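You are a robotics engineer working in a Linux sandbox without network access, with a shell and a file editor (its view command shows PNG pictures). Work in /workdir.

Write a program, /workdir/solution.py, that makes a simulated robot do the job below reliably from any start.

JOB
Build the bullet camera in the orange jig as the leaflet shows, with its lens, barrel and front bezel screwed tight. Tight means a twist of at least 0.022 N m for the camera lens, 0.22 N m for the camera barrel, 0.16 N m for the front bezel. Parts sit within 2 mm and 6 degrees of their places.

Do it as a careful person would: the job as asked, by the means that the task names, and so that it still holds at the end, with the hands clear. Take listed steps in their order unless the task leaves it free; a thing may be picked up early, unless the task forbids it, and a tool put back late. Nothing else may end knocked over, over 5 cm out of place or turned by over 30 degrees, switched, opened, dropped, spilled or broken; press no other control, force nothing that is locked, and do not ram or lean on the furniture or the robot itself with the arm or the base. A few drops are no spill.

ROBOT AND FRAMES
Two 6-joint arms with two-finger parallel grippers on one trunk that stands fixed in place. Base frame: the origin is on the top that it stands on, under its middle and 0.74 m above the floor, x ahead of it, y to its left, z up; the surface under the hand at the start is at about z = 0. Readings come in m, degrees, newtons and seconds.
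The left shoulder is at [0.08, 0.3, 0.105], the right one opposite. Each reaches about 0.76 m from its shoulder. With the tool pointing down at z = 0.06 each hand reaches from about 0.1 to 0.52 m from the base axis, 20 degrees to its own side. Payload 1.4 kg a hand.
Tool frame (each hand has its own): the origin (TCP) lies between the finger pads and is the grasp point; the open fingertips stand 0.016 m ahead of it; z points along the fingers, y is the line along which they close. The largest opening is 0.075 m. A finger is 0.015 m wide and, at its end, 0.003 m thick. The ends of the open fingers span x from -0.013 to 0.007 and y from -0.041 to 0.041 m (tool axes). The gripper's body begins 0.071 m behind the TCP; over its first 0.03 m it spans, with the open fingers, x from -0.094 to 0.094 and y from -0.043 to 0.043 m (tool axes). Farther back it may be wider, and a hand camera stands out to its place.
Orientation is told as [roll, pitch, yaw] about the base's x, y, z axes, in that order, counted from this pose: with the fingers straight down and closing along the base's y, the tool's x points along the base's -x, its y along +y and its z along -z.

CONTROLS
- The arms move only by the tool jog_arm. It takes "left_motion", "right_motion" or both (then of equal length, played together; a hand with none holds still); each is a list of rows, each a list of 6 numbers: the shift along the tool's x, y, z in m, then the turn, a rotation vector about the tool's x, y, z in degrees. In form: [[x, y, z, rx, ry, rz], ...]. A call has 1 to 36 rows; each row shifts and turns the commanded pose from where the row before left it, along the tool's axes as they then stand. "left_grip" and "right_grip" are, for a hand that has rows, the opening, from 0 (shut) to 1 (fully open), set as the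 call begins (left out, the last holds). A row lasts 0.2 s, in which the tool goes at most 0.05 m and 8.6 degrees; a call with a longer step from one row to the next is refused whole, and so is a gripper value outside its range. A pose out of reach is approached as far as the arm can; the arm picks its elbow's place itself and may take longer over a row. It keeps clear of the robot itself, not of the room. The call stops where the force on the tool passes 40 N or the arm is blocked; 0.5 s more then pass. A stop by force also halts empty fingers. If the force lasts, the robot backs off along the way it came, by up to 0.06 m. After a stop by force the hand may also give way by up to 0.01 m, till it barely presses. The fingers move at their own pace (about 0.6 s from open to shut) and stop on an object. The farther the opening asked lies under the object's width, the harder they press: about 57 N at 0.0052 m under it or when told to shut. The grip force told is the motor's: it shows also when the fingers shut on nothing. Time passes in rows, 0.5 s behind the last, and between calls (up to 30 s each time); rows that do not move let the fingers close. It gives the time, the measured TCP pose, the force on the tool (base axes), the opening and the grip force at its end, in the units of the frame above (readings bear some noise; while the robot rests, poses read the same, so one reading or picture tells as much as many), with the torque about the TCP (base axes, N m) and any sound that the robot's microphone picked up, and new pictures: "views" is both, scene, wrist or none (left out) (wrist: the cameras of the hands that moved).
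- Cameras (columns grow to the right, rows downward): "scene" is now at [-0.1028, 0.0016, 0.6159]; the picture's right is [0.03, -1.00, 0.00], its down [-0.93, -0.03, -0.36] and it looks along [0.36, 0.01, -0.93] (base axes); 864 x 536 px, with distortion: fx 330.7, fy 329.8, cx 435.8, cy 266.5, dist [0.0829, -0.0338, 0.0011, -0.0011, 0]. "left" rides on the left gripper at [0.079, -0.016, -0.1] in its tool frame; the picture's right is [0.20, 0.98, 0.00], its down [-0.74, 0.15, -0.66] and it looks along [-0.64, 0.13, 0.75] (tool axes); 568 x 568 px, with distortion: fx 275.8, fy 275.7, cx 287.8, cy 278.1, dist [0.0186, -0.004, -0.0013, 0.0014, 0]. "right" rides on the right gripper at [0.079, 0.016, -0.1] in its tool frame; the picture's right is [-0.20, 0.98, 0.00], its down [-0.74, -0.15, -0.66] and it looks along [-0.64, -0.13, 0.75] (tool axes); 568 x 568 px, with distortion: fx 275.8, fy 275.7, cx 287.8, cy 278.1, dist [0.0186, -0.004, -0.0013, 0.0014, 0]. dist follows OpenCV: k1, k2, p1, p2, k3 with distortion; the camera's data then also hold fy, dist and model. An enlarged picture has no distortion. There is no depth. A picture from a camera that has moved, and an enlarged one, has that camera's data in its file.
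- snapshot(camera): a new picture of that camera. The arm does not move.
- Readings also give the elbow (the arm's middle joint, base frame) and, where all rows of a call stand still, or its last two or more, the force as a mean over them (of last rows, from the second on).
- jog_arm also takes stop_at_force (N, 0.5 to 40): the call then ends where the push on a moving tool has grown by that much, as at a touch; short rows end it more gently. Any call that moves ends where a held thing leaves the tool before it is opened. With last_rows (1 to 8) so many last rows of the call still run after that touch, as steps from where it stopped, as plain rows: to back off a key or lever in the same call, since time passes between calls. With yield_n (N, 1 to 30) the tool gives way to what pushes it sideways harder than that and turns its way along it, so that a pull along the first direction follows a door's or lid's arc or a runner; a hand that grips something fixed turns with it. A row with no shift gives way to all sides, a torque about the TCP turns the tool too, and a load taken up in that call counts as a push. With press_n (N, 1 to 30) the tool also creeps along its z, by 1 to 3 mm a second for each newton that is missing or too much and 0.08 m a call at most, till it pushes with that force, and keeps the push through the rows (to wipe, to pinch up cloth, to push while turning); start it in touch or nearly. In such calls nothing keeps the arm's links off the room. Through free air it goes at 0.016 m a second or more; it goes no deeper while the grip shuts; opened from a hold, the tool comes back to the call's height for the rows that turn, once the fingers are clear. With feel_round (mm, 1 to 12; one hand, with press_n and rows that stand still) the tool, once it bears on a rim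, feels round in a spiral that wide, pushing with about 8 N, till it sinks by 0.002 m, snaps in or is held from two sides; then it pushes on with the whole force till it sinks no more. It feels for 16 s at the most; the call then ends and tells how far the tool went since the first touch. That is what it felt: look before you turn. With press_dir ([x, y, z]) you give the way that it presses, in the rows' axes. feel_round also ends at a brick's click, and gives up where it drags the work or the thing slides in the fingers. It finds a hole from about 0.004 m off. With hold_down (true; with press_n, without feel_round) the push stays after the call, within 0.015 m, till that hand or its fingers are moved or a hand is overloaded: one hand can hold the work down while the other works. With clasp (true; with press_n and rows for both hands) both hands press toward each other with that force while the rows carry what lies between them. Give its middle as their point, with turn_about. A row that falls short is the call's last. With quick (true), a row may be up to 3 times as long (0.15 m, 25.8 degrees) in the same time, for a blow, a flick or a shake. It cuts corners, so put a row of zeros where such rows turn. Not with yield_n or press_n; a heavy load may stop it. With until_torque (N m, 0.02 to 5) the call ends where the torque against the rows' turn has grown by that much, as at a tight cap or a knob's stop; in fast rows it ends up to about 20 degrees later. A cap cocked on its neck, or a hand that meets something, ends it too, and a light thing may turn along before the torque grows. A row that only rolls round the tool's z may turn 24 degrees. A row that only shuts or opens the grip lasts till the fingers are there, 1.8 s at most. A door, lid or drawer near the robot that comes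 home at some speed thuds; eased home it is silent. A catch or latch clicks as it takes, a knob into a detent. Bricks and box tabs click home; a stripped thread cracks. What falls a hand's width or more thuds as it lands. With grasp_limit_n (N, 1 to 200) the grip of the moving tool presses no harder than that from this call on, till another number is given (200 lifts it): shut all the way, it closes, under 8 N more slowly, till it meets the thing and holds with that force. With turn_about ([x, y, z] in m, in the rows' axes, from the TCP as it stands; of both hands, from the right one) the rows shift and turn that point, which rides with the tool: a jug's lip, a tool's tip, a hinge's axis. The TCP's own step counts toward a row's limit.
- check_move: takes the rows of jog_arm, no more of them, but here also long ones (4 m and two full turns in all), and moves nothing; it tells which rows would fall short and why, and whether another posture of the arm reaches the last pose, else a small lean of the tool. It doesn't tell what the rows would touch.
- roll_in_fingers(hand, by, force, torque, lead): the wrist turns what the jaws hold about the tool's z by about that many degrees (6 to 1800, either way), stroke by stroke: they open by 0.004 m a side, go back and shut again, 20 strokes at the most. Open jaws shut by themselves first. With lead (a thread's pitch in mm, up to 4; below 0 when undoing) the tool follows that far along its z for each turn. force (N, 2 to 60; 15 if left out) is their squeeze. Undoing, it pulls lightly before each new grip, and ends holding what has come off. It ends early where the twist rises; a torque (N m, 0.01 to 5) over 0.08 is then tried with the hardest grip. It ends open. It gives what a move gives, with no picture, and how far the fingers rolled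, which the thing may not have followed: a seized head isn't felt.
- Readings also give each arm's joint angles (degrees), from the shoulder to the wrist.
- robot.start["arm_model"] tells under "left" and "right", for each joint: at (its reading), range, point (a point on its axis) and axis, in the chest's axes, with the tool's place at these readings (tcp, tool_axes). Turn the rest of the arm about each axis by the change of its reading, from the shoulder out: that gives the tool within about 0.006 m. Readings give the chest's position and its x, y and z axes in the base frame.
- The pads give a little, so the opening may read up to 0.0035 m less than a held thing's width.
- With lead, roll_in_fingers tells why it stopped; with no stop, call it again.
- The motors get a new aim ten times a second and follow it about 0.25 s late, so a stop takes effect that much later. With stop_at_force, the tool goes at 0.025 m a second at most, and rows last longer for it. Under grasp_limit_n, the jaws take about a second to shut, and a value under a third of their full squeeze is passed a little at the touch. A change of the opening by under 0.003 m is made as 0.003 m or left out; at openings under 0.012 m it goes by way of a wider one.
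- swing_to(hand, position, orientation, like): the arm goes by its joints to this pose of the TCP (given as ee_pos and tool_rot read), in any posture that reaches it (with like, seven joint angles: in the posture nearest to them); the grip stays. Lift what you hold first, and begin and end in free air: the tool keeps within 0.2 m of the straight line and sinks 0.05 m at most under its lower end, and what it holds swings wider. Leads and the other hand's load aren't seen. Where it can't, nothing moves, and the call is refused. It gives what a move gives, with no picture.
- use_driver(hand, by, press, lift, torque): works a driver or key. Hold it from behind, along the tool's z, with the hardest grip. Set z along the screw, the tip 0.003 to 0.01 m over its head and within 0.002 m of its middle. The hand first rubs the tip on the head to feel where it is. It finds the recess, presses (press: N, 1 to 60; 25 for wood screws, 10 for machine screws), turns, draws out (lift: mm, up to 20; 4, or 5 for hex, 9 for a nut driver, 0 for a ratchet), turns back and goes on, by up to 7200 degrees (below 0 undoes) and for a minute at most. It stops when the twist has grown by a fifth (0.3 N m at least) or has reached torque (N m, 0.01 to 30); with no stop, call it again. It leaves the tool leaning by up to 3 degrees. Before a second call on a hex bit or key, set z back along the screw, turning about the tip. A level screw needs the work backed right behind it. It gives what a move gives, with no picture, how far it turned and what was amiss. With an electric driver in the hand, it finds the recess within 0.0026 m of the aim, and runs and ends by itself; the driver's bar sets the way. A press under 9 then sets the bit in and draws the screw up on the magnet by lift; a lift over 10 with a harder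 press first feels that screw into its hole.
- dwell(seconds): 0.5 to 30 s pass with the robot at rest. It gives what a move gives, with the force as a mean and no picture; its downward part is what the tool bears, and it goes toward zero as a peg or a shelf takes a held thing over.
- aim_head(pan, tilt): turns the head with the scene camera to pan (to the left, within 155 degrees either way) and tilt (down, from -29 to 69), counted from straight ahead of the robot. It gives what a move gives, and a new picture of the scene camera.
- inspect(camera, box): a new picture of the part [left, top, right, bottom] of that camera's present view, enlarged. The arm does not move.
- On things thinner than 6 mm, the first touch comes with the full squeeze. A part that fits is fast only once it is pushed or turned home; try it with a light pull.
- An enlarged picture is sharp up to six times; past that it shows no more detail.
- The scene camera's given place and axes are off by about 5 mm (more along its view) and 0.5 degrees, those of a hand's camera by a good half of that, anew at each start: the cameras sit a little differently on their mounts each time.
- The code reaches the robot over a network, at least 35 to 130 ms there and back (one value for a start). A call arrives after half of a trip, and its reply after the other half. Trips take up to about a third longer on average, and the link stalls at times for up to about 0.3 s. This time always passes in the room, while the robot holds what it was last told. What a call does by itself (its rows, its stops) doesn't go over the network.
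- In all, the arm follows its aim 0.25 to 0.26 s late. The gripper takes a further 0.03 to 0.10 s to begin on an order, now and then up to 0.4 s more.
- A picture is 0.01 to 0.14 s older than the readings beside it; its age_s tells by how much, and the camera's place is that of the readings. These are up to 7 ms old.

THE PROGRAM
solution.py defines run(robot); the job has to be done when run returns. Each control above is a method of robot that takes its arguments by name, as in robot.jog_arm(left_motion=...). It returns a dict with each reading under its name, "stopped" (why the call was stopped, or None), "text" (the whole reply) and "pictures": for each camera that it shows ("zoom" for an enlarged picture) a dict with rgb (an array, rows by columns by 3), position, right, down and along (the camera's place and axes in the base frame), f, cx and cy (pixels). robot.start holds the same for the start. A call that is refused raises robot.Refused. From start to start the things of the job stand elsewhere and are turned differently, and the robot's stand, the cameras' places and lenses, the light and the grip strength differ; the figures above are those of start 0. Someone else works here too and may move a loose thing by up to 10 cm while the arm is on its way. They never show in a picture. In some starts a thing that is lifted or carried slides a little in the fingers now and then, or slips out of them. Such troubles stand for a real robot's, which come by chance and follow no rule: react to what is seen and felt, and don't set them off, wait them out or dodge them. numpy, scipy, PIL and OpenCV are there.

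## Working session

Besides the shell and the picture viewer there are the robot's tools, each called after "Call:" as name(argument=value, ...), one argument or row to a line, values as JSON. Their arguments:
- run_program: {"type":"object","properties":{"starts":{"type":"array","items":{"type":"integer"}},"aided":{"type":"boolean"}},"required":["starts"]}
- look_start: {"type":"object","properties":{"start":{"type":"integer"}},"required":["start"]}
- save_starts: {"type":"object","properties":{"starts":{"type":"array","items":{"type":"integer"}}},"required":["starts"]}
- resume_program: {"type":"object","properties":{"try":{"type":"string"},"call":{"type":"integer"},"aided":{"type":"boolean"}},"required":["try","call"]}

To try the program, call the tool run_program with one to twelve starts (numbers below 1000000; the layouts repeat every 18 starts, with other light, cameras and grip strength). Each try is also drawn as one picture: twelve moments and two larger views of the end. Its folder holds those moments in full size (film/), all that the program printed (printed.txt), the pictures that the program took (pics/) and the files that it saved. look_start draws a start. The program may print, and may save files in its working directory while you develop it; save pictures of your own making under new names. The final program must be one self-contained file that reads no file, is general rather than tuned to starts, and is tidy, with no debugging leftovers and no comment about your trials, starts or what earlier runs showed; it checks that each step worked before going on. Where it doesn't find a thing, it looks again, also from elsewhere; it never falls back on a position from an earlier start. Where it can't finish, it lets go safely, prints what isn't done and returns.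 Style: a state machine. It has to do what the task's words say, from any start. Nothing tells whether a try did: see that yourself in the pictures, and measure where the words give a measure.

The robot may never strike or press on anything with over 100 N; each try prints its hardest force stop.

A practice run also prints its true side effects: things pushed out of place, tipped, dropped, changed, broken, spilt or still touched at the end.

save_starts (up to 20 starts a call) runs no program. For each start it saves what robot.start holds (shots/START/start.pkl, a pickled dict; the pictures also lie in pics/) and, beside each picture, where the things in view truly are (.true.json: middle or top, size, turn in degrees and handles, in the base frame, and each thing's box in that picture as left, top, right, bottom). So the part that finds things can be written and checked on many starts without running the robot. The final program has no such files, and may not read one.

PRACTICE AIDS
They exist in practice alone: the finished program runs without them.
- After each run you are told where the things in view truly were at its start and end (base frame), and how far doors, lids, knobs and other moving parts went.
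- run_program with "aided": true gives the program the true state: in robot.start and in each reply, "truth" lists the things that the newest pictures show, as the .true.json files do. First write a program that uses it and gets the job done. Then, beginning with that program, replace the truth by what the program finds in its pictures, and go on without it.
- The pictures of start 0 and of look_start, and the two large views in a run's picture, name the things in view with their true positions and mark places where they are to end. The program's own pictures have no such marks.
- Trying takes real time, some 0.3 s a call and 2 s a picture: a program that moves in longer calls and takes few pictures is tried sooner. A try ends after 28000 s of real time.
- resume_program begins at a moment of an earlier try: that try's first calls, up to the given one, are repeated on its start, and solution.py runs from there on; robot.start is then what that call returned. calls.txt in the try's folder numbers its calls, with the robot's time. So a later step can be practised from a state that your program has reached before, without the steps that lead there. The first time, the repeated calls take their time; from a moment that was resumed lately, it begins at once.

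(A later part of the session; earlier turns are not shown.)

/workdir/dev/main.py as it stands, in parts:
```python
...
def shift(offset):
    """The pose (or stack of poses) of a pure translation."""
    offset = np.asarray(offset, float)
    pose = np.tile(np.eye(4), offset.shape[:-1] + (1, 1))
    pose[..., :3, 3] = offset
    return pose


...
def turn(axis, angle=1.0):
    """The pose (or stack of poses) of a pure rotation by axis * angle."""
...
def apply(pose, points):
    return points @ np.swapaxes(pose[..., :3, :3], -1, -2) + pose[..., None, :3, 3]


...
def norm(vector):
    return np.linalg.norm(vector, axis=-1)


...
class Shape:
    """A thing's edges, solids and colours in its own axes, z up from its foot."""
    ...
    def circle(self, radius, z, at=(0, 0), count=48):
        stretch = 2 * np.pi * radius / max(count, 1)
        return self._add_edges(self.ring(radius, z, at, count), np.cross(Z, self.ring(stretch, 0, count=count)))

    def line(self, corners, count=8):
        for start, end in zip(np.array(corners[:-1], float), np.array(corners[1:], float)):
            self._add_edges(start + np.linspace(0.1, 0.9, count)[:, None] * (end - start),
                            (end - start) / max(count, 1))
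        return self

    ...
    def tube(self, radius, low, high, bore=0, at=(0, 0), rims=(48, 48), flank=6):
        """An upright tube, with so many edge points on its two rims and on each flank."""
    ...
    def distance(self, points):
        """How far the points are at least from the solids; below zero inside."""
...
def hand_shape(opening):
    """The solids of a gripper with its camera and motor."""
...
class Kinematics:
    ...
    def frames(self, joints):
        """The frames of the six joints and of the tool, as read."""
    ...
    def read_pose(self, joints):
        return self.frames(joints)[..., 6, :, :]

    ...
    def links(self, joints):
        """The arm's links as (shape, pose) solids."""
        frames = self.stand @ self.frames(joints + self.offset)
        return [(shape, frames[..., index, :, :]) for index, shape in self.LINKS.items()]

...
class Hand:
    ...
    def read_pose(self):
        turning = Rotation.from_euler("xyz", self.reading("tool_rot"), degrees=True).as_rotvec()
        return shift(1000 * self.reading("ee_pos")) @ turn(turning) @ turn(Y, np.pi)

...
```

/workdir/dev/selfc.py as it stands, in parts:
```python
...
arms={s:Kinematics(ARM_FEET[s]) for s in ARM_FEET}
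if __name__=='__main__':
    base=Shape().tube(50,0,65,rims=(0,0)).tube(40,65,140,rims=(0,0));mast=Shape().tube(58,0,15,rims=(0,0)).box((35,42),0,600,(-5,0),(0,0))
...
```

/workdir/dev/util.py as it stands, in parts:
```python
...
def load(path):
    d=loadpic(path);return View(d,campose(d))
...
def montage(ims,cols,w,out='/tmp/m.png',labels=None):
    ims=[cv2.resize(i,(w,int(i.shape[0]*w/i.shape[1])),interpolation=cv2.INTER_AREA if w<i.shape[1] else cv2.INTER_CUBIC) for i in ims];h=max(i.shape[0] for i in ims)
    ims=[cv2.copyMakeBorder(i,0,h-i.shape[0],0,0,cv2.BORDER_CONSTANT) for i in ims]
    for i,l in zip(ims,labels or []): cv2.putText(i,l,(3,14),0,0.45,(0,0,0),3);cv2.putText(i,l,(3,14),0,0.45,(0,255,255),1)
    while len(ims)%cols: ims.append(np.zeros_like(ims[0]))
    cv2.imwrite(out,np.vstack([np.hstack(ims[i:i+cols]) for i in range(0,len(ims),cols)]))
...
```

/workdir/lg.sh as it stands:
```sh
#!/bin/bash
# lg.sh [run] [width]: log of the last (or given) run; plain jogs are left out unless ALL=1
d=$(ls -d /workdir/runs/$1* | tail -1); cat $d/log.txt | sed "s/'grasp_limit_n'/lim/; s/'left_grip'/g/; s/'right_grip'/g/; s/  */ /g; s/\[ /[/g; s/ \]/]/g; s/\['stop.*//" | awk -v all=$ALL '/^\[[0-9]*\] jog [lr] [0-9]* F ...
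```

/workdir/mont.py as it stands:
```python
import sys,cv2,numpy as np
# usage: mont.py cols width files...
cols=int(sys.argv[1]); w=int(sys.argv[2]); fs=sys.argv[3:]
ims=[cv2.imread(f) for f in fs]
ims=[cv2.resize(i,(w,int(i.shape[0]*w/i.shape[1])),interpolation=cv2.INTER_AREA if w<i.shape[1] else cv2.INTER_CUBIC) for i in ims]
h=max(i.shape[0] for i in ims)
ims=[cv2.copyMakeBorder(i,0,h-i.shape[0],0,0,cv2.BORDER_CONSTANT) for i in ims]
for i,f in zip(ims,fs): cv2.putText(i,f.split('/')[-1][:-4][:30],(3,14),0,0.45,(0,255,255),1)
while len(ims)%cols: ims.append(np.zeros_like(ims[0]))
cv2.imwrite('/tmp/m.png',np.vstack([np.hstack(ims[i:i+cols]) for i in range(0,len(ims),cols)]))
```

```bash
cd /workdir/dev && cat > selfc2.py <<'EOT'
from selfc import *
from scipy.optimize import least_squares
import matplotlib; matplotlib.use('Agg'); import matplotlib.pyplot as plt
EOT
python3 -c "import matplotlib" 2>&1 | tail -1; python3 -c "import torch" 2>&1 | tail -1
cat > selfc2.py <<'EOT'
from selfc import *
sg=lambda s:np.array([1,1,1,1,1,1]) if s=='left' else np.array([-1,1,1,1,-1,-1])
a=arms['left']
qb=np.array([(x+y)/2*sg(s) for s,w,x,y in B]);wb=np.array([b[1] for b in B]);qf=np.array([q*sg(s) for s,w,q in F]);wf=np.array([f[1] for f in F])
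if __name__=='__main__':
    ims=[]
    def plot(fx,fy,xr,yr,sel=lambda q:q[:,0]<99):
        im=np.full((600,600,3),255,np.uint8)
        for v in np.arange(-400,400,20):
            x=int((v-xr[0])/(xr[1]-xr[0])*600);y=int(600-(v-yr[0])/(yr[1]-yr[0])*600)
            cv2.line(im,(x,0),(x,600),(230,)*3);cv2.line(im,(0,y),(600,y),(230,)*3)
            if v%40==0: cv2.putText(im,str(v),(x,595),0,.35,(0,0,0));cv2.putText(im,str(v),(0,y),0,.35,(0,0,0))
        for q,c in((qf,(0,170,0)),(qb,(0,0,255))):
            q=q[sel(q)]
            for x,y in zip(fx(q),fy(q)): cv2.circle(im,(int((x-xr[0])/(xr[1]-xr[0])*600),int(600-(y-yr[0])/(yr[1]-yr[0])*600)),2,c,-1)
        ims.append(im)
    W=lambda q:a.frames(q)[:,4,:3,3];Tc=lambda q:a.read_pose(q)[:,:3,3]
    near=lambda q:q[:,0]>-45*DEG
    plot(lambda q:Tc(q)[:,0],lambda q:Tc(q)[:,1],(-50,400),(-50,550))
    plot(lambda q:q[:,2]/DEG,lambda q:q[:,3]/DEG,(90,180),(-90,90),near)
    plot(lambda q:q[:,5]/DEG,lambda q:(q[:,2]+.6*q[:,3])/DEG,(-120,120),(120,200),near)
    montage(ims,3,600)
EOT
python3 selfc2.py
```

```text
ModuleNotFoundError: No module named 'matplotlib'
ModuleNotFoundError: No module named 'torch'
Counter({'ok': 2559, "the arm would meet the robot's body": 961})
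```

View /tmp/m.png

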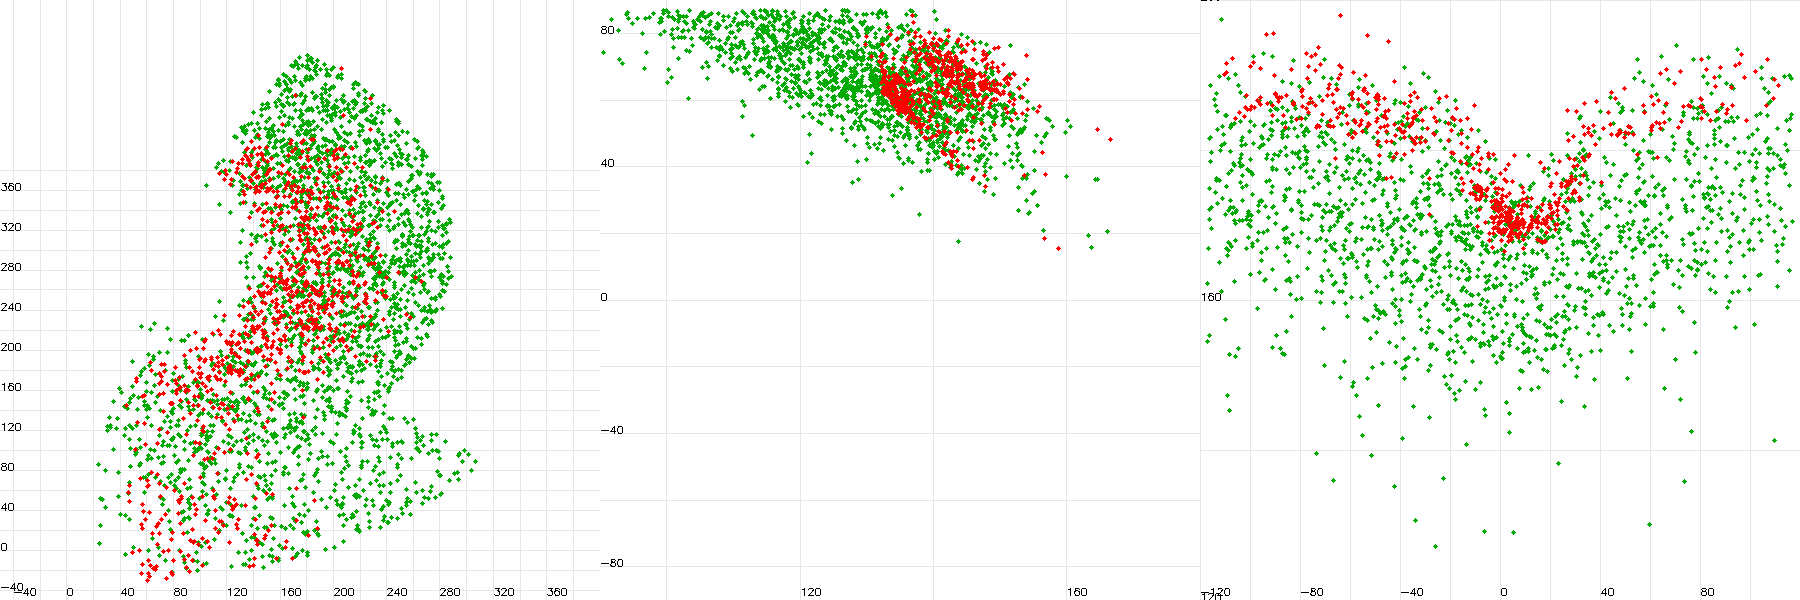

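```bash
cd /workdir/dev && cat > selfc3.py <<'EOT'
from selfc2 import *
from scipy.optimize import least_squares
Fb,Ff=a.frames(qb),a.frames(qf)
S0=np.array([[95,-20,-120,30],[-60,0,-85,45],[-44,0,-170,40],[-20,0,-30,35],[60,-15,-100,25]],float)
C0=np.array([[0,0,0,0,0,264,40],[60,300,0,60,300,100,50],[0,0,0,0,0,600,45]],float)
def room(p,Fr,n,full=False):
    S=p[:4*n].reshape(-1,4);C=p[4*n:].reshape(-1,7)
    P=apply(Fr[:,6],S[:,:3]);out=[]
    for c,Q in zip(C,(apply(inv(Fr[:,1]),P),P,P)):
        d=c[3:6]-c[:3];t=np.clip((Q-c[:3])@d/(d@d),0,1)
        out.append(norm(Q-c[:3]-t[...,None]*d)-c[6]-S[:,3])
    out=np.stack(out,1)
    return out if full else out.min((1,2))
for n in (4,5):
    p0=np.r_[S0[:n].ravel(),C0.ravel()]
    f=lambda p:np.r_[room(p,Fb,n),np.minimum(room(p,Ff,n),0),(p-p0)*.1]
    p=least_squares(f,p0,loss='soft_l1',f_scale=4,max_nfev=60).x
    print(p[:4*n].reshape(-1,4).round(),p[4*n:].reshape(-1,7).round(),sep='\n')
    rb=room(p,Fb,n);print('boundary',np.percentile(rb,[0,1,5,25,50,75,95,99,100]).round(1),'free',np.percentile(room(p,Ff,n),[0,.2,1,3,5]).round(1))
    k=room(p,Fb,n,1).reshape(len(rb),-1).argmin(1);print([(divmod(int(i),n),int((k==i).sum()),float(rb[k==i].std().round(1)),float(rb[k==i].max().round())) for i in np.unique(k)])
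EOT
python3 selfc3.py
```

```text
Counter({'ok': 2559, "the arm would meet the robot's body": 961})
[[ -14.   -3. -171.   30.]
 [ -36.    3. -166.   29.]
 [ -36.  -10. -154.   26.]
 [ -21.    5.  -71.   29.]]
[[ 127.   -0.  -18.  243.    9.  295.  -21.]
 [  74.  389.    4.   80.  299.  111.   51.]
 [  60.   11.   15. -170.   13.  582.   43.]]
boundary [-36.3 -22.2  -5.7  -1.1   0.8   2.9  10.3  21.2  44.7] free [-34.8 -10.4  -5.7  -3.4  -2.2]
[((0, 0), 387, 3.2, 16.0), ((0, 1), 323, 3.2, 15.0), ((0, 2), 71, 2.9, 13.0), ((0, 3), 7, 3.0, 5.0), ((1, 1), 2, 5.9, 8.0), ((1, 3), 29, 5.1, 18.0), ((2, 0), 11, 16.0, 42.0), ((2, 1), 20, 14.8, 16.0), ((2, 2), 24, 12.9, 13.0), ((2, 3), 87, 13.0, 45.0)]
[[ -15.   -4. -171.   32.]
 [ -49.   -1. -102.   32.]
 [ -35.    0. -166.   34.]
 [ -18.    1.  -48.   29.]
 [  15.   -6. -116.   32.]]
[[ 124.   -0.  -12.  240.    5.  254.  -25.]
 [  81.  359.   -4.   53.  310.  110.   57.]
 [  32.    6.   12. -219.  -22.  580.   58.]]
boundary [-25.6 -16.4  -5.4  -1.    0.8   3.    9.4  18.9  26.4] free [-31.2 -11.7  -5.8  -3.7  -2.6]
[((0, 0), 341, 2.9, 18.0), ((0, 1), 28, 2.2, 5.0), ((0, 2), 384, 3.6, 16.0), ((0, 4), 52, 3.2, 15.0), ((1, 1), 3, 5.0, 12.0), ((1, 2), 1, 0.0, 6.0), ((1, 3), 7, 4.5, 8.0), ((1, 4), 4, 2.8, 2.0), ((2, 1), 56, 8.8, 22.0), ((2, 2), 7, 6.0, -4.0), ((2, 3), 54, 10.5, 19.0), ((2, 4), 24, 15.6, 26.0)]
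```

```bash
cd /workdir/dev && cat > selfc3.py <<'EOT'
from selfc2 import *
from scipy.optimize import least_squares
own=lambda q:norm(a.read_pose(q)[:,:2,3])>215
Fb,Ff=a.frames(qb[own(qb)]),a.frames(qf[own(qf)]);print(len(Fb),len(Ff))
C0=np.array([[0,0,0,0,0,264,40],[60,300,0,60,300,100,50]],float)
def room(p,Fr,n,full=False):
    S=p[:4*n].reshape(-1,4);C=p[4*n:].reshape(-1,7)
    P=apply(Fr[:,6],S[:,:3]);out=[]
    for c,Q in zip(C,(apply(inv(Fr[:,1]),P),P)):
        d=c[3:6]-c[:3];t=np.clip((Q-c[:3])@d/(d@d),0,1)
        out.append(norm(Q-c[:3]-t[...,None]*d)-c[6]-S[:,3])
    out=np.stack(out,1)
    return out if full else out.min((1,2))
rng=np.random.default_rng(0)
for S0 in ([[85,-16,-110,30],[-30,0,-90,70]],[[85,-16,-110,30],[-30,30,-90,50],[-30,-30,-90,50],[0,0,-10,30]],[[85,-16,-110,30],[-60,30,-90,50],[-60,-30,-90,50],[0,30,-80,40],[0,-30,-80,40],[0,0,-10,30]]):
    n=len(S0);p0=np.r_[np.ravel(S0),C0.ravel()];wt=np.r_[np.full(4*n,.05),np.full(14,1.)]
    f=lambda p:np.r_[room(p,Fb,n),2*np.minimum(room(p,Ff,n),0),(p-p0)*wt]
    p=least_squares(f,p0,max_nfev=60).x
    print(p[:4*n].reshape(-1,4).round(),p[4*n:].reshape(-1,7).round(),sep='\n')
    rb=room(p,Fb,n);print('boundary',np.percentile(rb,[0,1,5,25,50,75,95,99,100]).round(1),'free',np.percentile(room(p,Ff,n),[0,.2,1,3,5]).round(1))
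    k=room(p,Fb,n,1).reshape(len(rb),-1).argmin(1);print([(divmod(int(i),n),int((k==i).sum()),float(rb[k==i].std().round(1)),float(rb[k==i].max().round())) for i in np.unique(k)])
EOT
python3 selfc3.py
```

```text
Counter({'ok': 2559, "the arm would meet the robot's body": 961})
718 2015
[[  18.   -9. -145.   13.]
 [ -31.   -1. -144.   21.]]
[[111.  -1.  38.  49.  -1. 277.  11.]
 [ 60. 300.   0.  63. 308. 103.  78.]]
boundary [-14.1 -11.5  -7.1  -1.7   1.6   5.1  15.4  22.1  36.8] free [-15.3 -13.5  -7.5  -2.1   1.7]
[((0, 0), 353, 5.8, 37.0), ((0, 1), 355, 7.2, 27.0), ((1, 0), 7, 8.0, 27.0), ((1, 1), 3, 13.2, 21.0)]
[[   3.   -5. -229.   51.]
 [  27.   -0. -198.   25.]
 [ -42.    0. -227.   88.]
 [  -1.   -2.   -1.   27.]]
[[ 76.   1. 165.   0.   0. 264.  45.]
 [ 60. 300.   0.  58. 298.  97.  46.]]
boundary [-8.4 -5.5 -3.  -0.7  0.9  2.5  5.5  9.4 16.2] free [-11.7  -4.5  -2.6  -1.2  -0.3]
[((0, 0), 327, 2.7, 10.0), ((0, 1), 26, 4.3, 16.0), ((0, 2), 363, 2.6, 12.0), ((1, 2), 2, 3.9, 2.0)]
[[  43.   -8. -140.   16.]
 [ -52.   48. -113.   -5.]
 [ -46.  -63. -123.   -8.]
 [  -7.   49. -103.   -5.]
 [  -6.  -49. -112.   -6.]
 [  -1.   -2.    2.   10.]]
[[ 69.   4.  13.  68.   6. 264.  21.]
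 [ 62. 323.  -1.  56. 316.  97.  69.]]
boundary [-14.3  -9.8  -5.5  -1.5   1.8   4.8  13.2  21.4  30.8] free [-14.9 -10.1  -6.7  -2.4  -0.2]
[((0, 0), 374, 4.4, 31.0), ((0, 1), 67, 7.1, 26.0), ((0, 2), 51, 6.3, 19.0), ((0, 3), 118, 7.3, 27.0), ((0, 4), 75, 5.8, 16.0), ((1, 0), 4, 2.8, 17.0), ((1, 1), 7, 9.2, 17.0), ((1, 2), 5, 2.3, 10.0), ((1, 3), 4, 3.9, 11.0), ((1, 4), 2, 4.0, 3.0), ((1, 5), 11, 6.4, 24.0)]
```

```bash
cd /workdir/dev && cat > selfc4.py <<'EOT'
from selfc2 import *
from scipy.optimize import least_squares
own=lambda q:norm(a.read_pose(q)[:,:2,3])>215
b,fr=qb[own(qb)]/DEG,qf[own(qf)]/DEG
def m1(p,q): return p[0]-p[1]*q[:,3]-p[2]*np.exp(-((q[:,5]-p[3]+p[4]*q[:,4])/p[5])**2)-q[:,2]
def m2(p,q): return m1(p,q)-p[6]*np.cos(q[:,5]*DEG)+p[7]*q[:,4]**2/100
def m3(p,q): return m2(p,q)+p[8]*q[:,1]+p[9]*(q[:,3]-60)**2/100
for m,p0 in (m1,[185,.6,15,8,0,20]),(m2,[185,.6,15,8,0,20,0,0]),(m3,[185,.6,15,8,0,20,0,0,0,0]):
    p=least_squares(lambda p:np.r_[m(p,b),np.minimum(m(p,fr),0)],p0).x
    print(p,'\n boundary',np.percentile(m(p,b),[0,1,5,25,50,75,95,99,100]).round(1),'free',np.percentile(m(p,fr),[0,.2,1,3,5]).round(1))
    if m is m2: p2=p
# mast
k=(m2(p2,qb/DEG)>5);qm=qb[k];print(len(qm),len(qm[own(qm)]))
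def axisd(q):
    T=a.read_pose(q);l=a.links(q)
    return np.stack([norm(apply(P,s.skin)[...,:2]).min(1) for s,P in [(hand_shape(40),T),l[2],l[1]]],1)
d=axisd(qm);print(np.percentile(d.min(1),[0,5,25,50,75,95,100]),np.bincount(d.argmin(1)));print(np.sort(axisd(qf).min(1))[:60:3].round())
Fm=a.frames(qm);Ff=a.frames(qf[~own(qf)])
def room(p,Fr):
    S=p[:-2].reshape(-1,4);P=apply(Fr[:,6],S[:,:3]);return (norm(P[...,:2]-p[-2:])-S[:,3]).min(1)
for S0 in [[85,-16,-110,70],[-44,0,-120,90],[0,0,0,60]],[[85,-16,-110,70],[-44,0,-120,90],[0,0,0,60],[-44,0,-230,80]]:
    p0=np.r_[np.ravel(S0),0,0];p=least_squares(lambda p:np.r_[room(p,Fm),np.minimum(room(p,Ff),0),(p-p0)*.2],p0).x
    print(p.round(),np.percentile(room(p,Fm),[0,5,25,50,75,95,100]).round(),np.sort(room(p,Ff))[:20:2].round())
EOT
python3 selfc4.py
```

```text
Counter({'ok': 2559, "the arm would meet the robot's body": 961})
[176.46   0.45  14.9    8.15  -0.31  27.12] 
 boundary [-11.7  -6.6  -4.2  -0.7   0.7   1.9   5.1   7.4  13. ] free [-17.2  -8.8  -5.1  -2.6  -1.2]
[175.61   0.43  11.81   8.67  -0.34  21.26   3.78   0.34] 
 boundary [-7.5 -5.8 -3.9 -0.7  0.5  1.8  4.2  7.9 11.4] free [-14.8  -6.5  -4.6  -2.1  -0.9]
[171.26   0.41  11.17   8.8   -0.39  22.07   2.64   0.37  -0.07   0.15] 
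 boundary [-6.5 -5.5 -3.4 -0.9  0.5  1.9  4.3  6.2  9. ] free [-12.8  -6.7  -4.3  -2.2  -0.8]
198 23
[  0.79   3.45  13.53  23.32  40.81 184.75 388.31] [130  49  19]
[ 0.  1.  2.  4.  6.  6.  7.  8.  9. 10. 11. 13. 14. 15. 15. 17. 18. 18. 19. 20.]
[  73.   17.  -87.   45.   -0.  -93. -108.   53.  124.  222.  -55.  117.   55.  137.] [-52. -26.  -6.  11.  27.  62. 161.] [-48. -44. -40. -40. -36. -35. -33. -33. -33. -32.]
[  27.    3.  -88.   32.  -24. -220.  -22.  134.  188.  177.  -35.  156.  -57.   62. -100.   34.  106.   70.] [-50. -20.  -6.   5.  15.  35.  81.] [-36. -29. -24. -22. -22. -20. -18. -18. -18. -17.]
```

```bash
cd /workdir/dev && cat > selfc5.py <<'EOT'
from selfc2 import *
from scipy.optimize import least_squares
def m1(q): return 176.5-.45*q[:,3]-15*np.exp(-((q[:,5]-8-.3*q[:,4])/27)**2)-q[:,2]
own=lambda q:norm(a.read_pose(q)[:,:2,3])>190
qm=qb[(m1(qb/DEG)>8)&~own(qb)];qo=qf[~own(qf)];print(len(qm),len(qo))
def g(sh,P,o):
    rel=inv(o[1])@P;return np.minimum(o[0].distance(apply(rel,sh.skin)).min(1),sh.distance(apply(inv(rel),o[0].skin)).min(1))
def rooms(q,T): return np.minimum(g(hand_shape(40),a.read_pose(q),T),g(*a.links(q)[2],T))
best=[]
for r in (30,40,50,60):
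  for top in (120,160,200,250,300):
    for x in (-10,0,10):
      for lean in (0,10,20):
        T=(Shape().tube(r,0,top,rims=(0,0)),shift([x,0,0])@turn(Y,-lean*DEG));rb=rooms(qm,T);m=np.median(rb);rf=rooms(qo,T)
        best.append((round(abs(rb-m).mean()+np.maximum(m-rf,0).sum()/len(rb),1),r,top,x,lean,np.percentile(rb,[0,5,50,75,95,100]).round().tolist()))
for b in sorted(best)[:6]: print(b)
rb=rooms(qm,TRUNK);print('present',np.percentile(rb,[0,5,50,75,95,100]).round(),np.percentile(rooms(qo,TRUNK),[0,5,10,25,50]).round())
k=np.argsort(-rb)[:6];print(np.c_[a.read_pose(qm[k])[:,:3,3],qm[k]/DEG,rb[k]].round())
EOT
python3 selfc5.py
```

```text
Counter({'ok': 2559, "the arm would meet the robot's body": 961})
155 416
(np.float64(10.1), 30, 120, 10, 10, [-20.0, -9.0, 8.0, 15.0, 28.0, 87.0])
(np.float64(10.3), 60, 120, 10, 10, [-44.0, -30.0, -16.0, -6.0, 11.0, 63.0])
(np.float64(10.4), 40, 120, 10, 20, [-37.0, -5.0, 9.0, 16.0, 26.0, 81.0])
(np.float64(10.5), 30, 120, 10, 20, [-27.0, 1.0, 14.0, 24.0, 33.0, 89.0])
(np.float64(10.5), 30, 160, 10, 0, [-29.0, -26.0, -9.0, -1.0, 14.0, 79.0])
(np.float64(10.5), 40, 120, 10, 10, [-27.0, -16.0, 2.0, 10.0, 20.0, 79.0])
present [-35. -32. -17.  -6.  11.  44.] [-33. -24. -17.  -4.  20.]
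[[ 76. 165.  52. -62.   0. 130.  70.  14. -13.  44.]
 [113.  76.  20. -79.  28. 104.  73.   2.  16.  24.]
 [100.  73.  17. -82.  34.  98.  78.  -5.  -9.  18.]
 [ 97.  36.  27. -83.   7. 120.  47.  -1.   1.  16.]
 [ 98. 130.  27. -85.   7. 125.  62. -10.  -5.  14.]
 [102. -16.  24. -84.  -3. 134.  18.  -5.  -8.  13.]]
```

```bash
cd /workdir && ./lg.sh 037_start7 170 | grep -n "id nylon\|see s nylon\|==" | head -24; echo; ./lg.sh 037_start13 170 | sed -n '/^\[30[5-9]\]/p;/^\[31[0-9]\]/p;/^\[32[0-4]\]/p'
```

```text
1:[0] == begin 0 None l 0s 
45:[38] id nylon spacer [281. -297. 7.] 0.76 [281. -299.9 -0.3] t2.4 y0.0 #44
46:[38] see s nylon spacer ok s0.74 v1.00 m0.6 [0.4 -0.1 0.6] [280.9 -299.8 -0.] t2.1 y0.0 #45
47:[39] id nylon spacer [191. -17. 7.] 0.54 [191.4 -20.5 18.2] t113.8 y-89.5 #46
48:[40] id nylon spacer [191. 74. 7.] 0.47 [196.2 78.1 7.5] t113.7 y-90.7 #47
49:[41] id nylon spacer [252. -16. 7.] 0.45 [255.2 -25.4 10.6] t92.7 y-178.4 #48
50:[42] id nylon spacer [277. -293. 15.] 0.76 [279.2 -298.3 2.9] t2.3 y0.0 #49
51:[43] id nylon spacer [588. 461. 5.] 0.56 [599.6 462.4 -2.8] t88.0 y-144.0 #50
52:[44] id nylon spacer [585. 380. 5.] 0.57 [571.3 382.5 14.4] t89.2 y30.1 #51
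53:[45] id nylon spacer [615. 499. 5.] 0.48 [619.4 495.2 5.3] t98.4 y-149.7 #52
54:[46] id nylon spacer [606. 418. 8.] 0.51 [606.1 420.3 11.6] t102.3 y101.6 #53
55:[47] id nylon spacer [587. 446. 8.] 0.47 [584.3 448.4 8.8] t104.8 y30.6 #54
56:[48] id nylon spacer [584. 401. 5.] 0.55 [574.2 404.2 10.6] t87.0 y34.6 #55
57:[49] id nylon spacer [292. -305. 5.] 0.00 
58:[49] see s nylon spacer ok s0.70 v1.00 m4.1 [-7.4 8. -28.2] [581.9 395. 11.1] t88.2 y31.1 #56
59:[49] == choose 0 None l 166s 
60:[49] == calibrate 0 jig l 166s 
69:[63] == choose 0 jig l 206s 
70:[63] == calibrate 0 jig r 206s 
79:[77] == choose 0 jig r 248s 
80:[77] == approach 0 tail cap r 248s [114. -35. 39.] t0 y127.0
84:[80] == grasp 0 tail cap r 260s [114. -35. 39.] t0 y127.0
90:[91] == lift 0 tail cap r 278s [114. -34. 39.] t0 y127.0
92:[93] == carry 0 tail cap r 283s [114. -33. 59.] t0 y127.0

[306] jog r 27 F [0.3, -1.4, -0.4] [0.01, -0.04, 0.01] w17.9 0.0 t 475.6 ["right hand out of reach, approached as far as the arm can: row 5 (row 5: the arm would meet the
[308] jog r 2 {lim: 200, g: 0.33} F [0.4, 1.1, -0.1] [0.03, 0.01, 0.0] w24.9 0.1 t 482.2 
[309] see r camera lens ok s0.56 v0.88 m2.1 [0.5 0.5 -3.5] [181.6 -183.5 14.6] t101.8 y34.0 #162
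[311] id camera lens [176. -175. 29.] 0.25 [178.9 -171.5 30.8] t8.4 y0.3 #163
[312] id camera lens [181. -198. 26.] 0.36 [184.5 -184.1 32.9] t103.7 y34.7 #164
[313] id camera lens [233. -170. 22.] 0.14 [227.2 -149.3 16.9] t92.2 y13.3 #165
[313] == grasp 6 camera lens r 821s [187. -189. 11.] t103 y-170.0
[317] settled [-2.4 -1.5 8.] [-1.2 -1.3 -0.8] -0.15 [-1.2 -0.5 -0.2] -0.15 [-1.2 -0.5 -0.2] -0.15 [-0.1 0.2 -0.2] -0.15
[318] see r camera lens ok s0.48 v1.00 m2.8 [0.3 0.4 -7.4] [182. -183.7 17.4] t101.8 y34.1 #166
[323] lower 6.7 errs [0.1 0.1 0.5 3.7]
[323] SAY Setback: the fingers did not get round the camera lens.
[323] == recover 6 camera lens r 834s [187. -189. 11.] t103 y-170.0
[324] jog r 2 {lim: 200, g: 0.33} F [1.9, -0.2, 13.2] [-1.33, -0.7, 0.36] w24.6 0.0 t 496.4 
```

```bash
cd /workdir && python3 - <<'EOT'
import json,glob
for s in (7,0,13):
    for t in json.load(open(glob.glob('shots/%d/pics/*scene.true.json'%s)[0])):
        if isinstance(t,dict) and t['name'] in('nylon spacer','camera lens','peg board'): print(s,{k:v for k,v in t.items() if k in('name','centre','tilt','yaw','box')})
EOT
cat dev/csurvey.py | head -30
```

```text
from util import *
import re
fs=[]
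for d in sorted(glob.glob('/workdir/runs/%s_*'%sys.argv[1])):
    k=int(d.split('start')[1])%18;tr=json.load(open(f'/workdir/shots/{k}/pics/000_scene.true.json'))['things']
    for l in pickle.load(open(f'/workdir/runs/010_start{k}/log.pkl','rb')): tr+=l[2].get('truth',[])
    for c in('left','right'): tr+=json.load(open(f'/workdir/shots/{k}/pics/000_{c}.true.json'))['things']
    log=open(d+'/log.txt').read();out=[];done=set()
    for n,f,T,m in pickle.load(open(d+'/found.pkl','rb')):
        C=np.array([t['centre'] for t in tr if t['name'].replace(' parts','')==n]).reshape(-1,3)*1e3
        e=norm(C-m).min() if len(C) else 0;S=re.findall(r'id %s \[.*?\] (\S+) .*#(\d+)'%n,log)
        out.append('%s %s%s'%(n.replace('camera ','').replace('lens h','h')[:3],'' if n in done else ','.join(s[0][2:] for s in S),'' if f and e<30 else ' !!!'+('' if f else 'none')))
        if n not in done: fs+=[g for s in S if .45<float(s[0])<.68 and 'board' not in n[-5:] for g in glob.glob(d+'/fit/%03d_*'%int(s[1]))]
        done.add(n)
    print(k,log.split()[-1][:4],' '.join(out))
montage([cv2.imread(f) for f in fs[:24]],8,220,labels=[f.split('start')[1].replace('/fit/',' ') for f in fs])
```

```bash
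cd /workdir && ./lg.sh 037_start13 170 | grep "lens" | head -8;  ./lg.sh 037_start7 170 | sed -n '60,64p;93,96p'; python3 mont.py 4 450 runs/037_start13/fit/16[26]_* runs/037_start7/fit/056* $(ls runs/037_start7/fit/*jig* | sed -n '2p;3p;5p;7p;9p')
```

```text
[21] id lens hood [347. -20. 9.] 0.85 [347.3 -16.6 -2.1] t0.8 y0.0 #23
[21] see s lens hood ok s0.86 v1.00 m0.3 [0. -0. 2.6] [345.9 -16.5 -0.1] t0.8 y0.0 #24
[22] id camera lens [331. -19. 31.] 0.44 [337.1 -23.1 23.1] t36.1 y-134.1 #25
[23] id camera lens [311. 420. 15.] 0.30 [318.9 433.3 2.7] t32.4 y-45.0 #26
[24] id camera lens [242. 374. 15.] 0.25 [261.1 377.9 24.6] t105.6 y-88.6 #27
[25] id camera lens [382. 49. 26.] 0.31 [388.1 49.1 10.9] t21.0 y-91.0 #28
[26] id camera lens [345. -19. 18.] 0.42 [349.2 -25. 5.4] t37.2 y-137.0 #29
[27] id camera lens [192. -204. 16.] 0.62 [182.3 -183.5 12.4] t100.0 y32.7 #30
[49] == calibrate 0 jig l 166s 
[50] jog l 2 {lim: 200, g: 0.67} F [0.6, 0.0, 0.4] [-0.01, 0.02, 0.0] w50.0 0.1 t 59.0 
[52] fingers left True s0.96 m1.7 [2.1 -1.1 2.2]
[53] see l jig ok s0.77 v0.99 m0.8 [3.1 3.1 12.7] [226.8 25.4 -0.] t0.0 y89.2 #57
[55] fingers left True s0.94 m0.9 [0. 0. 0.]
[95] see r jig ok s0.84 v0.70 m3.1 [1.7 -1.1 -0.3] [226.6 25.4 -0.] t0.0 y89.3 #70
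[95] see r tail cap ok s0.72 v0.96 m0.9 [-0.1 0. -0.6] [228.2 25.9 27.5] t0.5 y89.3 #71
[97] == insert 0 tail cap r 311s [229. 30. 62.] t0 y90.0
[98] see r jig ok s0.80 v0.68 m1.8 [-0.1 -0.2 0.5] [226.7 25.4 -0.] t0.0 y89.3 #72
```

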